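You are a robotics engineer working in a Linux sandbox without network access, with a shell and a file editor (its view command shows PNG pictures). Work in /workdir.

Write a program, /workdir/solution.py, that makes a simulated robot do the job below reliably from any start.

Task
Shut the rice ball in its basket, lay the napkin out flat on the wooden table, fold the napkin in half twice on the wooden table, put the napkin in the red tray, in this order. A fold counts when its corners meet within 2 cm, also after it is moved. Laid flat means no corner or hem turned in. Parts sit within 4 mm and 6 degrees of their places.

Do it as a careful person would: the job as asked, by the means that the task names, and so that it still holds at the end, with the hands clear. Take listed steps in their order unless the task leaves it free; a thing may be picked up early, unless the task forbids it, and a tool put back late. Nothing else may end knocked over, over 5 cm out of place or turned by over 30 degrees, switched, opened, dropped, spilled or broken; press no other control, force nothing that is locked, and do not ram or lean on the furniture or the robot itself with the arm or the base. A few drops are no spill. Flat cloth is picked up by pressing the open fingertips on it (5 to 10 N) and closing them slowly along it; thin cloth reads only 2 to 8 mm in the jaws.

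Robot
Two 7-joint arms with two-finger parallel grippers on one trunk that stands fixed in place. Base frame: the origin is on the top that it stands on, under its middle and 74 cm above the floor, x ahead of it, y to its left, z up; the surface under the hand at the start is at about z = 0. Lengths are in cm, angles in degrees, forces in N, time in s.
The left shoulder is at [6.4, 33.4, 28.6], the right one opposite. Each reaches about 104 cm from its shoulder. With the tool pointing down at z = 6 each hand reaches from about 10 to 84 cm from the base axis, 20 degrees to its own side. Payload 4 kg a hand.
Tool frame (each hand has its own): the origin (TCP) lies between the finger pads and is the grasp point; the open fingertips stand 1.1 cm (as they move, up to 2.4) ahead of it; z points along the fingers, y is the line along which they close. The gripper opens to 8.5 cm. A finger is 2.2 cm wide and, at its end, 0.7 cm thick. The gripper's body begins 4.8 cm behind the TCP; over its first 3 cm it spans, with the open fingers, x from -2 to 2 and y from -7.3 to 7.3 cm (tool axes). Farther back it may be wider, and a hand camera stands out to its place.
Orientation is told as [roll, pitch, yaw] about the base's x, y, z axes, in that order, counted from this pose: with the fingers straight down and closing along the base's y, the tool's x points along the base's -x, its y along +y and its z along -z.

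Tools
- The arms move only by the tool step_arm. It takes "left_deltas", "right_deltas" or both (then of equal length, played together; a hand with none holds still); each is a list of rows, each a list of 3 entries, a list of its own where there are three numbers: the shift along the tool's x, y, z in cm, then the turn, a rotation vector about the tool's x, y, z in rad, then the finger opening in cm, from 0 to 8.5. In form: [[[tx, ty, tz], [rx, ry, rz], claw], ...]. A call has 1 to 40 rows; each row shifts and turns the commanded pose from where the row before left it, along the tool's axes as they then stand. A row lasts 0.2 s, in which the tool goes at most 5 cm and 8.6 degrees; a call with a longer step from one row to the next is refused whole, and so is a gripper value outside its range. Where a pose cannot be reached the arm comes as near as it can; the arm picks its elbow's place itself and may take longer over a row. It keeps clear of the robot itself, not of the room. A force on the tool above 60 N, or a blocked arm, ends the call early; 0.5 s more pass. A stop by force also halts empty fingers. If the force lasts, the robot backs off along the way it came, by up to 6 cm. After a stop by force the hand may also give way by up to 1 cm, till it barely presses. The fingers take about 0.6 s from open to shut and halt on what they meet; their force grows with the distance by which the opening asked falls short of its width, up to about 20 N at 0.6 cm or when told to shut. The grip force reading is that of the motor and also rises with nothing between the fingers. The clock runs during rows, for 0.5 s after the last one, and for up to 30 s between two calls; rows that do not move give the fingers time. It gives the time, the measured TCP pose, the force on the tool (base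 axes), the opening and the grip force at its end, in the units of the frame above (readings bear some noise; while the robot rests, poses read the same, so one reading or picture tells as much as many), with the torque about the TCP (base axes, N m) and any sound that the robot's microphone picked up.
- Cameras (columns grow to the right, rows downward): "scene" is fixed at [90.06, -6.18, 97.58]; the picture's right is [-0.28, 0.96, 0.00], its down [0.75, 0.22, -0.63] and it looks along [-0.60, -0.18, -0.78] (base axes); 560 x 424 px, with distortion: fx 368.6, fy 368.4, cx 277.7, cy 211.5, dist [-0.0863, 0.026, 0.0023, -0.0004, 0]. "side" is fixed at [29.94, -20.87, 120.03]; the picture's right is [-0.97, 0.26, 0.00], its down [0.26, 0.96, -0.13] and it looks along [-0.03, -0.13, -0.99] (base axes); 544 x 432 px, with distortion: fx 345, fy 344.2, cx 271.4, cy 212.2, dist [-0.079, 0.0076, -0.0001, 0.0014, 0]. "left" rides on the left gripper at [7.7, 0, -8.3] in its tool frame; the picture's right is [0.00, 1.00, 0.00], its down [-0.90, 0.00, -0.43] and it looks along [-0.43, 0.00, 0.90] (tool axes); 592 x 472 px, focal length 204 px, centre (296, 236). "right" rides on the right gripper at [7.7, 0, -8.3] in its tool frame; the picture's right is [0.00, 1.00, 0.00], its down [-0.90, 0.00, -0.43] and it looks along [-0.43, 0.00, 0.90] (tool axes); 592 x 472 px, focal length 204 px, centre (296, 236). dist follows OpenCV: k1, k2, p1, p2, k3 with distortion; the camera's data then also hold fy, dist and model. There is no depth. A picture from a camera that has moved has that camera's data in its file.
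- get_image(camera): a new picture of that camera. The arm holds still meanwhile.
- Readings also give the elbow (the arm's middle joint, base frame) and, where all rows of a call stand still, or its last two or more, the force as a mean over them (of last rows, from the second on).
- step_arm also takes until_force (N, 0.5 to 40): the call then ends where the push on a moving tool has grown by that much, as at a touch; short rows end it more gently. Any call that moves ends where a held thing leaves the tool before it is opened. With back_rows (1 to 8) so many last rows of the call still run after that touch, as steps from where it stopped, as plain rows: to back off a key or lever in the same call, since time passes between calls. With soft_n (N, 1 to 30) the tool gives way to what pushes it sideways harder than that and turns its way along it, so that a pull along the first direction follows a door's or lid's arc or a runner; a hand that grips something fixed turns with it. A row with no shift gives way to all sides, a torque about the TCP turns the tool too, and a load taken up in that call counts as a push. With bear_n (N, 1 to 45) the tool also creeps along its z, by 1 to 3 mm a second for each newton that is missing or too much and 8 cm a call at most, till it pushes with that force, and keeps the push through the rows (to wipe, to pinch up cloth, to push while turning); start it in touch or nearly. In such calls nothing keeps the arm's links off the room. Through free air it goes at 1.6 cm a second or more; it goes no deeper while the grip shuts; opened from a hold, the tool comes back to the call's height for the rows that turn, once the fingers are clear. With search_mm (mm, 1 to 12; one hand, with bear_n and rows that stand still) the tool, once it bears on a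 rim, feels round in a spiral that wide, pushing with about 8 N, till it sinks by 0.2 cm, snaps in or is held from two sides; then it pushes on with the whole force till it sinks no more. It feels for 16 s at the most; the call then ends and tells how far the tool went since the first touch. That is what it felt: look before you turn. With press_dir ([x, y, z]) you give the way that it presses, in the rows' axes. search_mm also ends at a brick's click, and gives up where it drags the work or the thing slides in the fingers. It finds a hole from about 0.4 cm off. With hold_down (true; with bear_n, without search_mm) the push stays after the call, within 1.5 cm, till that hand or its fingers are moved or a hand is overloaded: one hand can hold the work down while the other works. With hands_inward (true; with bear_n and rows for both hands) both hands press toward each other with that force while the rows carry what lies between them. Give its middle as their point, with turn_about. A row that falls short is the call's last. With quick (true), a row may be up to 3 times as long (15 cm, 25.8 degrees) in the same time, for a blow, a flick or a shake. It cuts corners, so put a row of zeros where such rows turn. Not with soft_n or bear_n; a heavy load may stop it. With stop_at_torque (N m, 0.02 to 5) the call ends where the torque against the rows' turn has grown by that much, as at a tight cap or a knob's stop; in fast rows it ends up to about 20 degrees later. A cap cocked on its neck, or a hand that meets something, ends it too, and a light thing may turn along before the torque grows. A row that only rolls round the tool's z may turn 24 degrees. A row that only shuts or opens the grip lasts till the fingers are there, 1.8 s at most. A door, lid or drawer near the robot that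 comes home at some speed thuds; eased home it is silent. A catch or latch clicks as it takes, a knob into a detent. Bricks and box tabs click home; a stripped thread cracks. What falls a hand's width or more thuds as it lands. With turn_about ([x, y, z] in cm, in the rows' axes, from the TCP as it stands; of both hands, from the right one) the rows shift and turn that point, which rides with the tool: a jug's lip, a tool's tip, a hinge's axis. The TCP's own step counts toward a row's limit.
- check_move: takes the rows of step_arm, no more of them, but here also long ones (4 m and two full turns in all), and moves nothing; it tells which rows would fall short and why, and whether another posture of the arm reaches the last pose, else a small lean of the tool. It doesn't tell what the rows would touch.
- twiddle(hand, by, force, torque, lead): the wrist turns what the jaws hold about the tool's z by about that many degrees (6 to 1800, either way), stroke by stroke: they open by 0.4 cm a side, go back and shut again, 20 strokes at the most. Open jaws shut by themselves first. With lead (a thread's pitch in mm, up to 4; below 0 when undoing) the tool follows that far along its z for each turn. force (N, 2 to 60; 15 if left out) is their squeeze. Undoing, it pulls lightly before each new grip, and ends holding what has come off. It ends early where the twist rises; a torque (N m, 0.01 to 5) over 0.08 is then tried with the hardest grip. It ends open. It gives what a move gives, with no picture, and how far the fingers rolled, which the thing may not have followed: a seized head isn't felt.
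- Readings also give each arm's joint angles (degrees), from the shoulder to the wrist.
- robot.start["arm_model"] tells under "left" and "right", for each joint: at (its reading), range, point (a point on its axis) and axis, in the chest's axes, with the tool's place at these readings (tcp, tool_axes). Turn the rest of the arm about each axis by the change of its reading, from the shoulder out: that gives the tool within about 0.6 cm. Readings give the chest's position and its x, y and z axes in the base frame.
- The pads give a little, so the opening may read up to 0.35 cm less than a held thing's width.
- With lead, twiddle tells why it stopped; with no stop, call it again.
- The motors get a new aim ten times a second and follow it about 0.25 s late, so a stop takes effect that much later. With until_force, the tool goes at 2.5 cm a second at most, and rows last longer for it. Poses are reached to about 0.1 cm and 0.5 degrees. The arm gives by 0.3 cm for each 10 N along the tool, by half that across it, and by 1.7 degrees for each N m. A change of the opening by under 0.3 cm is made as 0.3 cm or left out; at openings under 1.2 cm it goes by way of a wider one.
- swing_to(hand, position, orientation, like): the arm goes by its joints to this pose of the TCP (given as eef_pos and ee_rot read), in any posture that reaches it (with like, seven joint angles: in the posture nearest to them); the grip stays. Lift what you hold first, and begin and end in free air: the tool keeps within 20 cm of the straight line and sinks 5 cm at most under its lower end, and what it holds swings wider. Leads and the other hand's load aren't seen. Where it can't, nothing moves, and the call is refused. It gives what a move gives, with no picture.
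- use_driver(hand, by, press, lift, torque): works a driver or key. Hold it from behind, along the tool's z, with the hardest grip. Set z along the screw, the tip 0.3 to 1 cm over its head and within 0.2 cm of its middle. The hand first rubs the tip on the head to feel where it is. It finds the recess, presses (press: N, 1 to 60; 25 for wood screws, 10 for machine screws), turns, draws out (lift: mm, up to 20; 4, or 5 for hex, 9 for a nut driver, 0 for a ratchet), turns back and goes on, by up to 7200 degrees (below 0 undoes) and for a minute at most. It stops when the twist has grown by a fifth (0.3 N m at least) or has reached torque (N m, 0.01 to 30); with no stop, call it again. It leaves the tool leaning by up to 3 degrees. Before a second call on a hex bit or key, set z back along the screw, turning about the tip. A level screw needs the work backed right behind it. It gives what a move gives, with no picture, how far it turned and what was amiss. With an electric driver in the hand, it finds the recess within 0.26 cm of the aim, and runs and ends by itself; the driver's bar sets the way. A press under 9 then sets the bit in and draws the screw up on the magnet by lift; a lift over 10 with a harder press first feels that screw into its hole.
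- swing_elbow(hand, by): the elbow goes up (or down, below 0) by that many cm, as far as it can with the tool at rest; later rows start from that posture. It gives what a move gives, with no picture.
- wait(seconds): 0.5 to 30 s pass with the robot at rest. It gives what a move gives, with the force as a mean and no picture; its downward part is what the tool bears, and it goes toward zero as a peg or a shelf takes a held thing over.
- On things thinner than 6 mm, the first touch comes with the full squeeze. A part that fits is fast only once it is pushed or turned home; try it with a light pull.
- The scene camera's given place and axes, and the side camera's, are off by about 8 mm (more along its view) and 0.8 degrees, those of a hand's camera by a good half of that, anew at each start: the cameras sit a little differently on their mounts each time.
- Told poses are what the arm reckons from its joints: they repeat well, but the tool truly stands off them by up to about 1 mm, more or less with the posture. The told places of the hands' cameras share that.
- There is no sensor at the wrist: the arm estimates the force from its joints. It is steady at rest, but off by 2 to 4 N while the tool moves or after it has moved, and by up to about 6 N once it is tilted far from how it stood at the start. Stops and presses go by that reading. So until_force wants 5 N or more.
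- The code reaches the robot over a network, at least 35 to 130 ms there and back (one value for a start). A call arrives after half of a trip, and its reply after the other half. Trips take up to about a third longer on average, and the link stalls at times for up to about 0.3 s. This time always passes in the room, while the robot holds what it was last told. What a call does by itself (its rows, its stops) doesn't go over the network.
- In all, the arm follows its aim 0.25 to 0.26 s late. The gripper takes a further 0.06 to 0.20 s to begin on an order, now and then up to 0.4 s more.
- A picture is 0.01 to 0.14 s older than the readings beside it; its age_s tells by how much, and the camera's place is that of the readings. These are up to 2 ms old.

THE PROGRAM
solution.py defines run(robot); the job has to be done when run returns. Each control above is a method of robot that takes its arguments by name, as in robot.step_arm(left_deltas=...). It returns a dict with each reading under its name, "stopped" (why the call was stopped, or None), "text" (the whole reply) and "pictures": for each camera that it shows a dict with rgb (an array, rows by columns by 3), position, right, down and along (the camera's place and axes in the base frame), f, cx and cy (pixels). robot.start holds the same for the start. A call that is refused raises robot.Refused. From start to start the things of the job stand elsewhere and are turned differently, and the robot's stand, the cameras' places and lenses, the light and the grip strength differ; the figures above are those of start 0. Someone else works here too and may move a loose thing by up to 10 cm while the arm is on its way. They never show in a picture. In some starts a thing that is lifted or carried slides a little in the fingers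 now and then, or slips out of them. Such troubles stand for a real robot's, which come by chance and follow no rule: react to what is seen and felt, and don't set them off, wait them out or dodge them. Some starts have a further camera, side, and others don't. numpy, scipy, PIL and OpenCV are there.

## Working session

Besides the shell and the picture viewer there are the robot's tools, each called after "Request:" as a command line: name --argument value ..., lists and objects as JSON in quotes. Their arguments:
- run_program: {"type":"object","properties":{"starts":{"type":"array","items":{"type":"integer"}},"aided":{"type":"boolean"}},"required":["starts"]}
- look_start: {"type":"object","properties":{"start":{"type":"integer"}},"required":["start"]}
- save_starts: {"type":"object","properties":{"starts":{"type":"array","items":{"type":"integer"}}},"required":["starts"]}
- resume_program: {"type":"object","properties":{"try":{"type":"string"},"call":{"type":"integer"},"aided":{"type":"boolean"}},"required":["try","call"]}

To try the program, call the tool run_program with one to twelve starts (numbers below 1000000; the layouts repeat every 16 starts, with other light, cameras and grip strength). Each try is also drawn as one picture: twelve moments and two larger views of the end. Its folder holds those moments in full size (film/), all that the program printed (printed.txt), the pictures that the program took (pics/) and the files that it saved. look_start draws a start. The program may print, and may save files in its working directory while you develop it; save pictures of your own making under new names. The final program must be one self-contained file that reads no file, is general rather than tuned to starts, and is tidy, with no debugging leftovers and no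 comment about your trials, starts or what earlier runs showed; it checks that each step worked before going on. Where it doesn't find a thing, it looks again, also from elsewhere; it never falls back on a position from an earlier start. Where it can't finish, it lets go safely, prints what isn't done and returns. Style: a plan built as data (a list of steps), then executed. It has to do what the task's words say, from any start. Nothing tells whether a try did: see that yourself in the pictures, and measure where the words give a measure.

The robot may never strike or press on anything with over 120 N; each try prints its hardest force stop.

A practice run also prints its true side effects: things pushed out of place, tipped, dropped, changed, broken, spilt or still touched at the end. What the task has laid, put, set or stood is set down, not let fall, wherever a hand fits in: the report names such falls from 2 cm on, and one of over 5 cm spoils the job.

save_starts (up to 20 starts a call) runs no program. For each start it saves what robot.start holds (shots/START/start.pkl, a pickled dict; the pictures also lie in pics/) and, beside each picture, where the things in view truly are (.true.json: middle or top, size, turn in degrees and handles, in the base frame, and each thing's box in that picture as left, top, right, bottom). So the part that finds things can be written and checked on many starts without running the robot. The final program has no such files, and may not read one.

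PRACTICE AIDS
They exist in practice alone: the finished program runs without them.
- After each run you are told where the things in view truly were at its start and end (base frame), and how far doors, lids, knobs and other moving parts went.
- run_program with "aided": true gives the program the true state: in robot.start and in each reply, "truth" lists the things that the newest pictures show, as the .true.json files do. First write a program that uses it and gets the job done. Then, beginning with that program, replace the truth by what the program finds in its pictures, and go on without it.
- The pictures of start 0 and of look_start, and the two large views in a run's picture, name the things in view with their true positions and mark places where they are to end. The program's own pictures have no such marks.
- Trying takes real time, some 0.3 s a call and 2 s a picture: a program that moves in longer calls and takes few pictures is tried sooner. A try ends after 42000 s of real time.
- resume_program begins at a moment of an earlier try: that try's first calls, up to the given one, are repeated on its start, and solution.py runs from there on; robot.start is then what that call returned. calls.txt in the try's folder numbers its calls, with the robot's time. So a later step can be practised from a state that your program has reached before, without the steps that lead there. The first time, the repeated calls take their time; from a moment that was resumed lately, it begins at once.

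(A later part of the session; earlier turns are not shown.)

View /workdir/v/a.png

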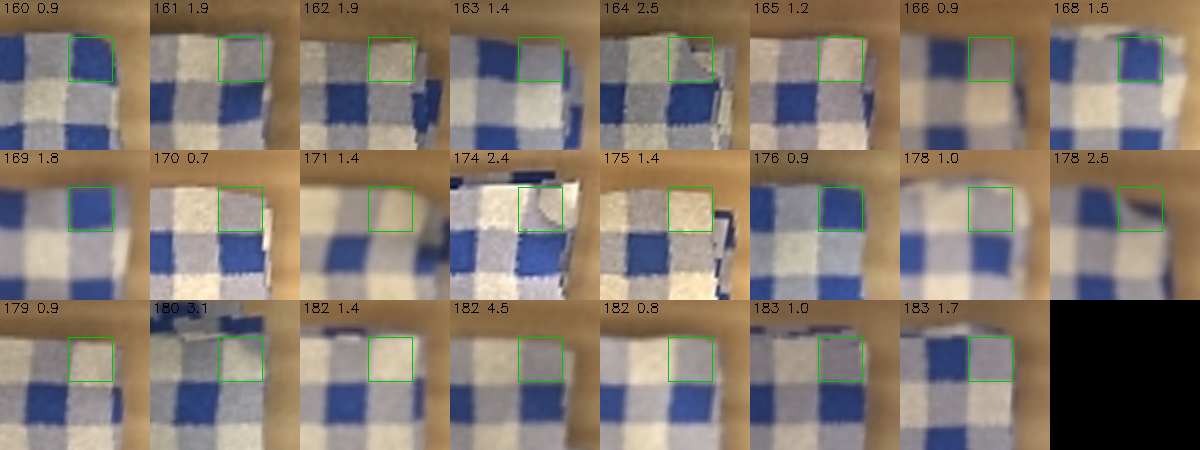

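```bash
cd /workdir && wc -l src/* && cat src/70_flatten.py
```

```text
   90 src/10_geometry.py
  267 src/20_rig.py
  155 src/30_views.py
  122 src/32_things_view.py
   93 src/35_cloth_view.py
  115 src/36_weave_view.py
  148 src/50_cloth_hands.py
  149 src/60_job.py
  183 src/65_basket.py
  230 src/70_flatten.py
  335 src/80_folds.py
   63 src/90_plan.py
 1950 total


# ---------------------------------------------------------------- laying the napkin out

CORNER_DEPTH = 1.3       # how far inside its tip a corner is taken
HEM_STEP = 9.0           # how far from a corner the crumpled napkin is taken by its hem


def find_napkin(job):
    """Looks at the napkin from straight above it; it is sought all over if need be."""
    for spot in [job.places["napkin"]] + job.lookouts() if "napkin" in job.places else job.lookouts():
        for _ in range(3):
            spot = np.clip(spot, (12.0, job.table.right + 12.0), (job.table.front - 10.0, 5.0))
            cloth = job.view_cloth(spot, 46.0 if spot[1] > -45.0 else 38.0, 26.0)
            if cloth is None:
                break
            if dist(cloth.middle, spot) < 7.0:
                return cloth
            spot = cloth.middle
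        if cloth:
            return cloth
    raise Failed("the napkin is not to be seen")


def take_corners(job, corners, way):
    """Squeezes each corner, given by its tip and the way into the cloth, between the fingertips.

    That draws in the hem, so each hand gives way toward the other as it closes. The hands
    are set so that they can go on to lay the cloth forward (way 1) or backward.
    """
    rig, aims = job.rig, {}
    for hand, (tip, inward) in corners.items():
        spot, yaw, side = tip + inward * CORNER_DEPTH, heading(inward), SIDE[hand]
        if not job.has_room(spot):
            return False
        path = [job.work_place + (ahead, side * NAPKIN / 2) for ahead in (-22.0, 22.0)]
        yaw = rig.pick_yaw(hand, spot, yaw, wrap(-side * (90.0 + 45.0 * way) - yaw), path)
        aims[hand] = rig.reachable(hand, spot, 0.0, yaw)
    for within in (1.5, 2.5):
        hover(rig, aims, CORNER.opening, 10.0)
        grips = dict(aims)
        for hand, (tip, _) in corners.items():
            cloth = job.cloth_below(hand)
            corner = cloth and cloth.corner_at(tip, within)
            log('   CORNER', hand, tip, corner and (corner.tip - tip) * 10)  #DEV
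            if corner:
                grips[hand] = aims[hand].shifted(corner.tip - tip)
            elif cloth is None or np.linalg.norm(cloth.outline - tip, axis=1).min() > 2.0:
                return False
        left, right = ((grips.get(h) or rig.pose(h)).tips[:2] for h in HANDS)
        give = unit(right - left) * 0.75 * (CORNER_DEPTH + FINGER_WIDTH / 2)
        if pinch(rig, grips, CORNER, {"left": give, "right": -give}):
            return True
        let_go(rig, grips)
    return False


def lay_curtain(job, way):
    """Lets the napkin hang from the hem between the hands and lays it down, forward (way 1) or backward.

    Backward, it is drawn up over the table's front edge, which combs out corners that are turned under.
    """
    pair = Pair(job.rig, left=-45.0 * way, right=45.0 * way)
    end = job.work_place + (way * (NAPKIN / 2 - 1.0), 0.0)
    run = NAPKIN + 4.5 if way > 0 else job.table.front + 5.0 - end[0]
    pair.hang(end - (way * run, 0.0), NAPKIN + 0.5, -90.0, min(pair.width, 28.0))
    pair.tighten(NAPKIN - 1.8)
    if way > 0:
        pair.lay(way, run)
    else:
        pair.follow(way, ((1.0, 28.0), (13.0, 25.0), (26.0, 16.0), (run - 1.5, 2.5), (run, 0.3)))


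def corner_grip(cloth, point):
    """The tip and the way into the cloth at a corner of the outline, true or not."""
    corner = cloth.corner_at(point)
    if corner:
        return corner.tip, unit(corner.u + corner.v)
    near = cloth.mask & (np.linalg.norm(cloth.view.grid - point, axis=-1) < 5.0)
    return point, unit(cloth.view.grid[near].mean(0) - point)


def lift_by_hem(job):
    """Takes the napkin by a hem, a little way from its best corner; gives whether that hem is blue, or None."""
    rig, cloth = job.rig, job.cloth
    line, choices = cloth.outline, []
    for corner in cloth.corners:
        at = np.linalg.norm(line - corner.tip, axis=1).argmin()
        for sense, hem, blue in ((1, corner.u, corner.blue[0]), (-1, corner.v, corner.blue[1])):
            middle, along = fit_line(line[(at + sense * (int(10 * HEM_STEP) + np.arange(-25, 25))) % len(line)])
            straight = (middle - corner.tip) @ hem - 2 * abs(cross(hem, middle - corner.tip)) + 5 * along @ hem
            inward = left_of(along) * sense
            spot = middle + inward * 1.8
            if job.has_room(spot):
                choices.append((60 * corner.match + straight, spot, inward, blue))
    if not choices:
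        free = [spot for spot in cloth.view.grid[cloth.depth > 1.5][::20] if job.has_room(spot)]
        if not free:
            raise Failed("the napkin lies where no hand can take it")
        choices = [(0.0, min(free, key=lambda spot: dist(spot, job.work_place)), toward(90.0), 0)]
    _, spot, inward, blue = max(choices, key=lambda choice: choice[0])
    grip = rig.reachable("right", spot, 0.0, rig.pick_yaw("right", spot, heading(inward)))
    log('   Q', spot, 'blue', blue)  #DEV
    hover(rig, {"right": grip}, DEEP.opening, 6.0)
    return blue if pinch(rig, {"right": grip}, DEEP) else None


def trail_napkin(job):
    """Lets the napkin hang from the right hand and trails it over the table; gives where its end should lie."""
    rig, held = job.rig, job.rig.pose("right")
    arm, start = rig.arms["right"], job.work_place + (-3.0, 15.0)
    arc = [arm.base + 28.0 * toward(bearing) for bearing in np.arange(arm.bearing(held.p), 10.0, 35.0)]
    places = arc or [held.p[:2]]
    yaws = np.linspace(held.yaw, 180.0, len(places) + 1)
    rig.go("right", held.shifted(z=17.0), *[pose(p, 50.0, yaw) for p, yaw in zip(places, yaws)],
           tip_pose(start, 43.0, 180.0), speed=4.5)
    rig.raise_elbow("right")
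    nap('hang')  #DEV
    end = max(start[1] - 50.0, -38.0)
    path = ((0.1, 35.0), (0.2, 31.0), (0.55, 26.0), (0.9, 14.0), (1.0, 13.0))
    rig.go("right", *[tip_pose((start[0], start[1] + share * (end - start[1])), height, 180.0) for share, height in path],
           speed=3.0)
    return np.array([start[0], end + 26.0])


def untangle(job):
    """Opens a crumpled napkin.

    Hung from a hem near one corner, its lowest point is the opposite corner. Stretched
    between the two and laid down, it shows a third corner, next to the second one.
    """
    rig = job.rig
    blue = lift_by_hem(job)
    if blue is None:
        return
    trail = trail_napkin(job)
    job.places["napkin"] = trail - (0.0, 10.0)
    cloth = job.cloth_in(job.picture_over("left", trail, 30.0, 90.0), trail, 22.0)
    if cloth is None or not holding(rig, ["right"]):
        return
    held = rig.pose("right").tips[:2]
    far = max(cloth.outline, key=lambda point: dist(point, held))
    corner = next((c for c in cloth.corners if dist(c.tip, held) > dist(far, held) - 5.0), None)
    way = 1
    if corner and corner.blue[0] != corner.blue[1]:
        hem, other = (corner.u, corner.v) if corner.blue[0] != blue else (corner.v, corner.u)
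        way = 1 if hem[0] < other[0] else -1
    log('   A', corner and corner.match, corner and corner.blue, 'way', way)  #DEV
    if not take_corners(job, {"left": corner_grip(cloth, corner.tip if corner else far)}, -way):
        return
    pair, run = Pair(rig, left=0.0), 31.0
    pair.hang(job.work_place + (-way * run / 2, 0.0), 30.0, -90.0, min(pair.width, 36.0))
    pair.tighten(42.0)
    pair.lay(way, run, 1.5)
    let_go(rig, ["right"])
    job.places["napkin"] = job.work_place
    cloth = job.cloth_in(job.picture_over("right", job.work_place - (0.0, 7.0), 38.0), job.work_place, 26.0)
    if cloth is None or not holding(rig, ["left"]):
        return
    held = rig.pose("left").tips[:2]
    free = [c for c in cloth.corners if 22.0 < dist(c.tip, held) < 37.0 and min((held - c.tip) * (way, 1)) > 10.0]
    log('   D', [(round(c.match, 2), c.blue) for c in free])  #DEV
    if free and take_corners(job, {"right": corner_grip(cloth, free[0].tip)}, -way):
        lay_curtain(job, -way)


def best_hem(job):
    """The side of the outline whose ends look most like true corners, by the hand that is to take each end."""
    cloth, choices = job.cloth, []
    quad, weave = cloth.quad(), Weave(cloth)
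    matches = [corner.match if corner else 0.2 for corner in map(cloth.corner_at, quad)]
    if weave.whole:
        matches = [min(max(match, 0.6), 1.2 - 0.6 * weave.shortfall(end)) for match, end in zip(matches, quad)]
    for i in range(4):
        for left, right, combed in ((i, i - 1, False), (i - 1, i, True)):
            length = dist(quad[left], quad[right])
            lengthwise = abs(unit(quad[left] - quad[right])[0])
            free = all(job.has_room(quad[k] + unit(cloth.middle - quad[k]) * CORNER_DEPTH) for k in (left, right))
            if 22.0 < length < NAPKIN + 2.5 and quad[left][1] > quad[right][1] - 12.0 and free:
                worth = 2 * min(matches[left], matches[right]) + matches[left] + matches[right]
                choices.append((worth + 0.15 * min(length, NAPKIN - 0.5) - 0.2 * lengthwise + 0.5 * combed, left, right))
    log('   HEMS', np.array(matches) * 10, quad, choices and max(choices))  #DEV
    return dict(zip(HANDS, quad[list(max(choices)[1:])])) if choices else None


def lay_again(job, ends):
    """Takes the napkin by the ends of a hem and lays it down anew, so that the rest is brushed out."""
    way = 1 if cross(ends["right"] - ends["left"], job.cloth.middle - ends["left"]) < 0 else -1
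    if take_corners(job, {hand: corner_grip(job.cloth, end) for hand, end in ends.items()}, way):
        job.places["napkin"] = job.work_place
        lay_curtain(job, way)


def smooth(job):
    """Draws the open napkin a little way by its front or rear hem, which pulls out ridges and ripples."""
    way = -1 if job.cloth.middle[0] > job.work_place[0] - 1.0 else 1
    left, right = job.cloth.ends()[way > 0]
    ahead = left_of(unit(right - left)) * way
    spots = {"left": left + unit(right - left) * 5.0, "right": right + unit(left - right) * 5.0}
    stroke(job.rig, {hand: spot - 2.8 * ahead for hand, spot in spots.items()}, 3.0 * ahead)


def lies_flat(job):
    cloth = job.cloth
    log('   FLAT? area %.3f' % (cloth.area / NAPKIN ** 2), 'marks', len(Weave(cloth).marks), 'spread', Weave(cloth).spread_out(), TRUTH.get('napkin', {}).get('lies_open'), 'off', cloth.middle - job.work_place)  #DEV
    return cloth.area > 0.96 * NAPKIN ** 2 and Weave(cloth).spread_out()


def lay_out(job):
    """One more attempt at opening the napkin, by the way that fits how it lies."""
    if job.cloth is None:
        find_napkin(job)
    job.layings += 1
    half_open = job.cloth.area > (0.6 if job.layings % 3 else 0.8) * NAPKIN ** 2
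    ends = best_hem(job) if half_open and dist(job.cloth.middle, job.work_place) < 14.0 else None
    if ends:
        lay_again(job, ends)
    else:
        untangle(job)
    drop_cloth(job.rig)
    find_napkin(job)
    lies_flat(job)  #DEV
    for least in (0.9, 0.97):
        if job.cloth.area < least * NAPKIN ** 2 or dist(job.cloth.middle, job.work_place) > 7.0:
            break
        smooth(job)
        find_napkin(job)
        if lies_flat(job):
            return True
    return False
```

```bash
cd /workdir && cat src/80_folds.py src/90_plan.py
```

```text
# ---------------------------------------------------------------- folding the napkin and putting it away

FOLD_LINE = -10.5        # the y at which the folded napkin is to lie
OVERHANG = 2.6           # how far it stands out over the table's edge to be taken
EDGE_ROOM = 1.5          # how far beyond that edge the middle of the fingertips is then
HOLD = 2.3               # how far in they reach from the side of the once folded napkin, the strip
STACK_HOLD = 3.2         # and from the side of the twice folded napkin

# The second fold: the share of the way gone, the fingertips' height, the hands' roll, and their slant.
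TURN_UP = ((0.02, 2.8, 15.0, 60.0), (0.16, 7.3, 45.0, 63.0), (0.33, 10.0, 70.0, 66.0), (0.5, 10.5, 92.0, 66.0),
           (0.67, 9.7, 115.0, 66.0))
TURN_DOWN = ((0.85, 6.5, 145.0, 58.0), (0.97, 2.6, 170.0, 47.0), (1.0, 1.1, 180.0, 44.0))

# Into the tray: how far the fingertips are ahead of their first or last place, their height, roll and slant.
LIFT_OFF = ((-0.5, 3.0, 15.0, 60.0), (-5.0, 10.0, 45.0, 58.0), (-12.0, 16.0, 60.0, 55.0), (-16.0, 20.5, 70.0, 52.0))
LAY_DOWN = ((-18.5, 20.0, 70.0, 52.0), (-17.0, 16.5, 70.0, 52.0), (-13.5, 13.8, 60.0, 50.0), (-7.5, 9.0, 40.0, 46.0),
            (-1.8, 3.8, 12.0, 42.0), (0.0, 1.9, 0.0, 40.0))


def measures(cloth, lengths, widths):
    """Whether the outline is a quadrangle with its sides along x and along y within these ranges."""
    if cloth is None:
        return False
    rear, front = cloth.ends()
    along, across = np.linalg.norm(front - rear, axis=1), [dist(*rear), dist(*front)]
    log('   SIDES', along, np.array(across), 'fill %.3f' % (cloth.area / np.mean(along) / np.mean(across))); mismatch('')  #DEV
    return (lengths[0] < min(along) and max(along) < lengths[1] and widths[0] < min(across) and max(across) < widths[1]
            and 0.93 < cloth.area / np.mean(along) / np.mean(across) < 1.13)


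def pinch_middle_line(job, hung):
    """Pinches up both ends of the line that is to be the crease; tells whether both pinches sit on it."""
    rig, grips = job.rig, {}
    ends = Weave(job.cloth).middle_line(2.0)
    line = heading(ends[1] - ends[0])
    for hand, end in zip(HANDS, ends):
        later = [hung + (-SIDE[hand] * NAPKIN / 2, gone) for gone in (0.0, -NAPKIN * 0.7)]
        grips[hand] = rig.reachable(hand, end, 0.0, rig.pick_yaw(hand, end, line, -line, later))
    if not hover(rig, grips, FINE.opening):
        return False
    for hand in HANDS:
        at = rig.pose(hand)
        offset = crease_offset(rig.picture(hand), at, 0.0)
        log('   HOVER', hand, offset)  #DEV
        grips[hand] = at.shifted(offset).at_height(grips[hand].p[2])
    pinch(rig, grips, FINE)
    errors = [np.linalg.norm(crease_offset(rig.picture(h), rig.pose(h), 1.6)) for h in HANDS]
    log('   ERR', np.array(errors) * 10)  #DEV
    if max(errors) < 0.4 and all(EMPTY < rig.gap(h) < 0.6 for h in HANDS):
        return True
    rig.fingers(HANDS, [3.0])
    rig.rise(HANDS, 4.0)
    aside = toward(line - 90.0)
    stroke(rig, {h: g.tips[:2] + 12.0 * aside for h, g in grips.items()}, 3.0 * aside)
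    return False


def fold_once(job):
    """Lifts the napkin by its middle line, so that the halves hang together, and lays it down to the right."""
    rig, run = job.rig, 24.0
    hung = np.array([job.work_place[0], FOLD_LINE - NAPKIN / 4 + 1.0 + run])
    for _ in range(4):
        if pinch_middle_line(job, hung):
            break
        cloth = job.view_cloth(job.cloth.middle, 46.0, 26.0)
        if cloth is None or cloth.area < 0.9 * NAPKIN ** 2 or len(Weave(cloth).marks) < 70:
            return False
    else:
        return False
    pair, height = Pair(rig), (NAPKIN - FINE.opening) / 2 + 2.4
    pair.hang(pair.middle, height, pair.line, pair.width + 0.3)
    pair.sweep([pair.poses(pair.middle + (hung - pair.middle) * share, height, pair.line * (1 - share))
                for share in np.linspace(0.2, 1.0, 5)], 3.0)
    for hand in HANDS:
        rig.raise_elbow(hand)
    rig.wait(1.0)
    pair.lay(-1, run, 0.4, speed=2.2)
    rig.fingers(HANDS, [1.5])
    rig.sweep({h: [rig.pose(h).shifted((0.0, -ahead), up) for ahead, up in ((1.5, 1.5), (3.0, 5.0), (3.0, 12.0))]
               for h in HANDS}, 2.5, gap=2.5)
    stack('strip')  #DEV
    if not measures(view_folded(job, np.array([hung[0], FOLD_LINE])), (33.5, 36.9), (16.0, 18.6)):
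        return False
    rear, front = job.cloth.ends()
    job.lengths = np.linalg.norm(front - rear, axis=1)
    return True


def view_folded(job, centre):
    """Looks at the folded napkin, and measures the table's edge beside it."""
    cloth = job.view_cloth(centre, 32.0, 25.0, 0.2, yaw=270.0)
    if cloth:
        beside = np.r_[cloth.outline[:, 1].min() - np.arange(1.5, 6.0, 0.2), cloth.outline[:, 1].max() + np.arange(1.5, 6.0, 0.2)]
        job.table = job.table._replace(front=front_edge(cloth.view.picture, job.table, beside))
        log('   MARK edge', job.table.front - TRUTH.get('wooden table', {}).get('top', [0])[0] - 39.85)  #DEV
    return cloth


def sides_of(job):
    """By hand, the rear end of each side of the folded napkin and its front end, even if that overhangs."""
    cloth, sides = job.cloth, {}
    for hand, length, rear, front in zip(HANDS, job.lengths, *cloth.ends()):
        along, aside = ((cloth.outline - rear) @ way for way in (unit(front - rear), left_of(unit(front - rear))))
        near_front = (abs(aside) < 2.0) & (abs(along - dist(rear, front) + 2.5) < 1.5)
        way = unit(np.median(cloth.outline[near_front], axis=0) - rear) if near_front.any() else unit(front - rear)
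        sides[hand] = rear, rear + way * length
    return sides


def slide_to_edge(job):
    """Strokes the strip along its crease, till its front end stands out over the table's edge."""
    for _ in range(4):
        if not measures(job.cloth, (30.5, 36.9), (16.0, 18.8)):
            return False
        (_, hem_front), (rear, front) = sides_of(job).values()
        way, shift = unit(front - rear), job.table.front + OVERHANG - hem_front[0]
        log('   MARK shift', float(shift), hem_front, front)  #DEV
        if not -1.5 < front[0] - hem_front[0] < 3.0:
            return False
        if abs(shift) < 0.4:
            return True
        inside, slack = 1.2 * left_of(way), 0.3 * np.sign(shift)
        stroke(job.rig, {"left": rear + 8.0 * way + inside, "right": front - 7.5 * way + inside}, np.array([shift + slack, 0.0]))
        view_folded(job, np.array([job.table.front + OVERHANG - NAPKIN / 2, job.cloth.middle[1]]))
    return False


def flank_pose(rig, hand, xy, height, way, roll, slant):
    """Fingertips at xy, slanting in from the hand's side of a strip that runs along way, and rolled about themselves.

    They point a little toward the strip's middle, which keeps the knuckles off the table's edge.
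    """
    arm, side = rig.arms[hand], SIDE[hand]
    for back in np.arange(12.0 * np.cos(np.radians(roll)), 40.0, 2.0):
        turned = heading(way) - side * back
        at = pose(xy, height, turned - side * roll, toward(turned - side * 90.0) * slant)
        at = at._replace(p=at.p - at.axes[:, 2] * SHUT_TIP)
        if dist(arm.elbow(at)[0], arm.shoulder) > 26.0:
            break
    return at


class Flanks:
    """Both hands at the sides of the napkin's overhanging end, which they take by its faces."""

    def __init__(self, job, hold):
        self.rig, self.sides, self.attitude = job.rig, sides_of(job), None
        self.way = unit(sum(front - rear for rear, front in self.sides.values()))
        self.out = {h: SIDE[h] * left_of(self.way) for h in HANDS}
        self.spots = {h: front - self.way * (front[0] - job.table.front - EDGE_ROOM) - self.out[h] * hold
                      for h, (_, front) in self.sides.items()}

    def follow(self, stations, speed=1.5, **options):
        """Moves through stations, each of which gives the fingertips' places by hand, their height, roll and slant."""
        self.attitude = stations[-1][2:]
        return self.rig.sweep({h: [flank_pose(self.rig, h, spots[h], height, self.way, roll, slant)
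                                   for spots, height, roll, slant in stations] for h in HANDS}, speed, **options)

    def beside(self, spots, ahead, aside):
        return {h: spot + self.way * ahead + self.out[h] * aside for h, spot in spots.items()}

    def take(self):
        """Closes the jaws on both corners; if that fails, it leaves the hands clear of the cloth."""
        rig = self.rig
        way_in = [(self.beside(self.spots, ahead, aside), -1.3, 0.0, 60.0) for ahead, aside in ((1.0, 4.5), (0.0, 2.8), (0.0, -1.0))]
        if not rig.travel_all({h: flank_pose(rig, h, way_in[0][0][h], 9.0, self.way, 0.0, 60.0) for h in HANDS}, gap=6.0):
            return False
        for hand in HANDS:
            rig.tuck_elbow(hand)
        stack('slid'); log('   MARK abs', own())  #DEV
        if self.follow(way_in, 2.0, until_force=10.0):
            rig.fingers(HANDS, np.linspace(5.3, 1.8, 6), {h: np.r_[self.way * 0.2 + self.out[h], 1.3] for h in HANDS})
            rig.fingers(HANDS, [1.2, 0.0, 0.0])
            log('   PINCH', [rig.gap(h) for h in HANDS]); log('   MARK abs', own()); rel(rig, 'held')  #DEV
            if holding(rig, HANDS):
                return True
        self.release()
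        return False

    def release(self):
        """Opens the jaws a little and draws them out to the sides."""
        rig = self.rig
        stack('down'); rel(rig, 'down')  #DEV
        spots, height = {h: rig.pose(h).tips[:2] for h in HANDS}, max(rig.pose(h).tips[2] for h in HANDS) + 0.5
        way_out = [(self.beside(spots, 0.0, aside), height + up, *self.attitude)
                   for aside, up in ((0.0, 0.0), (3.8, 0.0), (5.0, 3.0), (5.0, 10.0))]
        self.follow(way_out[:1], 0.3, gap=max(2.0, *rig.asked.values()))
        self.follow(way_out[1:])
        stack('free'); log('   MARK abs', own())  #DEV


def fold_again(job):
    """Takes both overhanging corners of the strip by their faces and turns them over onto the rear corners.

    The lower half may be dragged along on the way, so each hand looks at it before it comes down.
    """
    flanks, before = Flanks(job, HOLD), job.cloth.view.picture
    if not flanks.take():
        view_folded(job, job.cloth.middle)
        return False
    way, rears = flanks.way, {h: rear for h, (rear, _) in flanks.sides.items()}
    goals = {h: rear + way * ((front - flanks.spots[h]) @ way - 0.15) - flanks.out[h] * (HOLD - 0.35 * (h == "left"))
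             for h, (rear, front) in flanks.sides.items()}

    def turn_over(path):
        flanks.follow([({h: spot + (goals[h] - spot) * share for h, spot in flanks.spots.items()}, *rest) for share, *rest in path])

    turn_over(TURN_UP)
    for hand, place in flanks.beside(rears, 7.5, -3.0).items():
        goals[hand] += way * drift(before, job.rig.picture(hand), place, way)
    log('   GOAL', *[np.r_[(goals[h] - rears[h]) @ way, (flanks.sides[h][1] - flanks.spots[h]) @ way + EDGE_ROOM] for h in HANDS])  #DEV
    turn_over(TURN_DOWN)
    flanks.release()
    job.places["napkin"] = np.mean(list(goals.values()), axis=0) + way * NAPKIN / 4
    return True


def is_square(cloth):
    """Whether the top layer shows five by five blue checks in one lattice, as a quarter of the napkin does."""
    marks = Weave(cloth).marks if cloth else []
    log('   SQUARE', len(marks))  #DEV
    return len(marks) >= 23 and np.allclose(np.ptp(marks, axis=0), 8 * CHECK)


def check_folds(job):
    """Whether the napkin lies on the table as a neat square of a quarter of its size."""
    for shift in (0.0, 2.0):
        cloth = job.view_cloth(job.places["napkin"] + (shift, 0.0), 30.0, 22.0, 0.3)
        if measures(cloth, (15.8, 18.8), (15.8, 18.8)) and is_square(cloth):
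            return True
    return False


def shove(job, side, facing, overhang):
    """Presses the wide open fingertips on the folded napkin, and draws one side to the table's edge, to face forward."""
    rig, turn = job.rig, -heading(facing)
    spot, goal = side - 6.5 * facing, np.array([job.table.front + overhang - 6.5, FOLD_LINE])
    grip = tip_pose(spot, 0.4, rig.pick_yaw("right", spot, -turn, turn, [goal]))
    hover(rig, {"right": grip}, 8.2)
    force = 4.0 + touch_down(rig, {"right": grip}, 8.2)["right"]
    rig.fingers(["right"], [8.2] * 6, bear_n=force)
    at = rig.pose("right")
    rig.play(rig.rows({"right": [at.shifted(goal - spot)._replace(yaw=at.yaw + turn)]}, 1.0), bear_n=force)
    rig.rise(["right"], 6.0)
    job.places["napkin"] = goal - (NAPKIN / 4 - 6.5, 0.0)
    stack('shoved')  #DEV


def turn_square(job):
    """Turns the folded napkin's open side to the front."""
    rear, front = job.cloth.ends()
    job.lengths = [(dist(*rear) + dist(*front)) / 2] * 2
    shove(job, (rear[0] + front[0]) / 2, left_of(unit(front[0] - rear[0])), -1.5)
    return check_folds(job)


def square_to_edge(job):
    """Slides the folded napkin till its open side stands out over the table's edge."""
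    for _ in range(5):
        if not measures(view_folded(job, job.places["napkin"]), (13.0, 19.0), (15.5, 19.0)):
            return False
        (_, left), (_, right) = sides_of(job).values()
        side, facing = (left + right) / 2, left_of(unit(right - left))
        log('   MARK side', side - (job.table.front + OVERHANG, FOLD_LINE), heading(facing))  #DEV
        if abs(side[0] - job.table.front - OVERHANG) < 0.4 and abs(side[1] - FOLD_LINE) < 2.0 and abs(heading(facing)) < 3.0:
            return True
        shove(job, side, facing, OVERHANG)
    return False


def bring_tray(job):
    """Slides the tray behind the napkin, which lies at the table's edge."""
    return slide_tray(job, Tray(np.array([job.table.front - 29.0, 0.0]), 0.0), 1.2)


def take_square(job):
    """Takes the folded napkin by its open side, so that its corners are held together; gives the hands, or None."""
    for _ in range(3):
        if not square_to_edge(job):
            break
        flanks = Flanks(job, STACK_HOLD)
        if flanks.take():
            return flanks
    return None


def put_in_tray(job):
    flanks = take_square(job)
    if flanks is None:
        return False
    here = np.mean(list(flanks.spots.values()), axis=0)
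    there = job.tray.middle + flanks.way * (NAPKIN / 4 - 1.0)

    def stations(origin, path):
        return [({h: spot - here + origin + flanks.way * ahead for h, spot in flanks.spots.items()}, *rest) for ahead, *rest in path]

    flanks.follow(stations(here, LIFT_OFF) + stations(there, LAY_DOWN[:1]), 2.0)
    job.rig.wait(1.0)
    stack('hung'); log('   MARK held', [job.rig.gap(h) for h in HANDS])  #DEV
    flanks.follow(stations(there, LAY_DOWN[1:]), 1.5)
    flanks.release()
    stack('tray')  #DEV
    return lies_in_tray(job)


def lies_in_tray(job):
    for shift, yaw in ((0.0, None), (3.0, 180.0), (-3.0, 270.0)):
        cloth = job.view_cloth(job.tray.middle + (shift, 0.0), 30.0, 22.0, TRAY_FLOOR + 0.3, yaw=yaw, beside_tray=False)
        if is_square(cloth) and job.tray.covers(Weave(cloth).places, -1.0).all():
            return True
    return False


def clear_tray(job):
    """Takes the napkin back to the table, if an attempt that failed has left it on the tray."""
    rig = job.rig
    if job.layings == 0:
        return True
    job.rest("right")
    cloth = job.view_cloth(job.tray.middle - (0.0, 8.0), 44.0, 28.0, 0.5, "left", beside_tray=False)
    job.cloth = None
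    if cloth is None or not job.tray.covers(cloth.outline, 1.0).any():
        return True
    off_rim = job.tray.covers(cloth.view.grid, -4.0) | ~job.tray.covers(cloth.view.grid, 4.0)
    spot = cloth.view.grid.reshape(-1, 2)[(cloth.depth * off_rim).argmax()]
    floor = TRAY_FLOOR if job.tray.covers(spot) else 0.0
    grip = {"left": rig.reachable("left", spot, floor + 0.4, rig.free_yaw("left", spot))}
    if hover(rig, grip, DEEP.opening, 6.0) and pinch(rig, grip, DEEP):
        path = ((spot, 34.0), (job.work_place + (0.0, 8.0), 34.0), (job.work_place - (0.0, 12.0), 2.0))
        rig.go("left", *[tip_pose(place, height, grip["left"].yaw) for place, height in path], speed=3.0)
        job.places["napkin"] = job.work_place
    let_go(rig, ["left"])
    return False


# ---------------------------------------------------------------- the plan

# A step's act tells whether it was seen to work. If not, the plan goes back to the step named
# as back, or tries the same one again, unless the step has failed as often as it may.
Step = namedtuple("Step", "name act tries back", defaults=[None])

CLEAR_TRAY = "see that the tray is empty"
LAY_OUT = "lay the napkin out flat"
TO_EDGE = "slide the napkin's end over the table's edge"
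CHECK_FOLDS = "check both folds"
PLAN = [
    Step("find the table's edges and the tray", look_about, 2),
    Step("put the rice ball in the basket", put_ball_in_basket, 6),
    Step("put the lid on the basket", shut_basket, 6),
    Step(CLEAR_TRAY, clear_tray, 6),
    Step("slide the tray aside", make_room, 2),
    Step(LAY_OUT, lay_out, 14),
    Step("fold the napkin in half", fold_once, 4, LAY_OUT),
    Step(TO_EDGE, slide_to_edge, 4, LAY_OUT),
    Step("fold the napkin in half again", fold_again, 5, TO_EDGE),
    Step(CHECK_FOLDS, check_folds, 4, CLEAR_TRAY),
    Step("turn the napkin's open side to the front", turn_square, 4, CLEAR_TRAY),
    Step("slide that side over the table's edge", square_to_edge, 4, CLEAR_TRAY),
    Step("bring the tray", bring_tray, 2),
    Step("put the napkin in the tray", put_in_tray, 5, CLEAR_TRAY),
    Step("slide the tray back", return_tray, 2),
]


def withdraw(job):
    """Sets down whatever is held, returns the tray and takes both hands clear."""
    rig = job.rig
    if rig.gap("right") > max(1.5, rig.asked["right"] + 0.05):
        set_down(rig, "right")
    drop_cloth(rig)
    return_tray(job)


def run(robot):
    robot = Spy(robot); log('LAYOUT', layout() if 'rice basket' in TRUTH else None)  #DEV
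    job, names = Job(robot), [step.name for step in PLAN]
    left, index = [step.tries for step in PLAN], 0
    try:
        while index < len(PLAN):
            step = PLAN[index]
            worked = step.act(job)
            log('STEP', step.act.__name__, worked, 't=%.0f' % job.rig.state['time_s'], 'call', robot.n); worked = verdict(job, step, worked)  #DEV
            left[index] -= not worked
            if not left[index]:
                raise Failed("no try is left")
            index = index + 1 if worked else names.index(step.back or step.name)
        print("Done.")
    except (Failed, robot.Refused) as trouble:
        print("Not done (%s): %s." % (trouble, "; ".join(names[index:])))
        log('FAILED', trouble)  #DEV
        try:
            withdraw(job)
        except (Failed, robot.Refused) as trouble:
            print("The tray is not back in its place (%s)." % trouble)
    job.rig.travel_all({hand: job.rest_pose(hand) for hand in HANDS})
    log('END', 't=%.0f' % job.rig.state['time_s'], 'real', _time.time() - robot.t0)  #DEV
```

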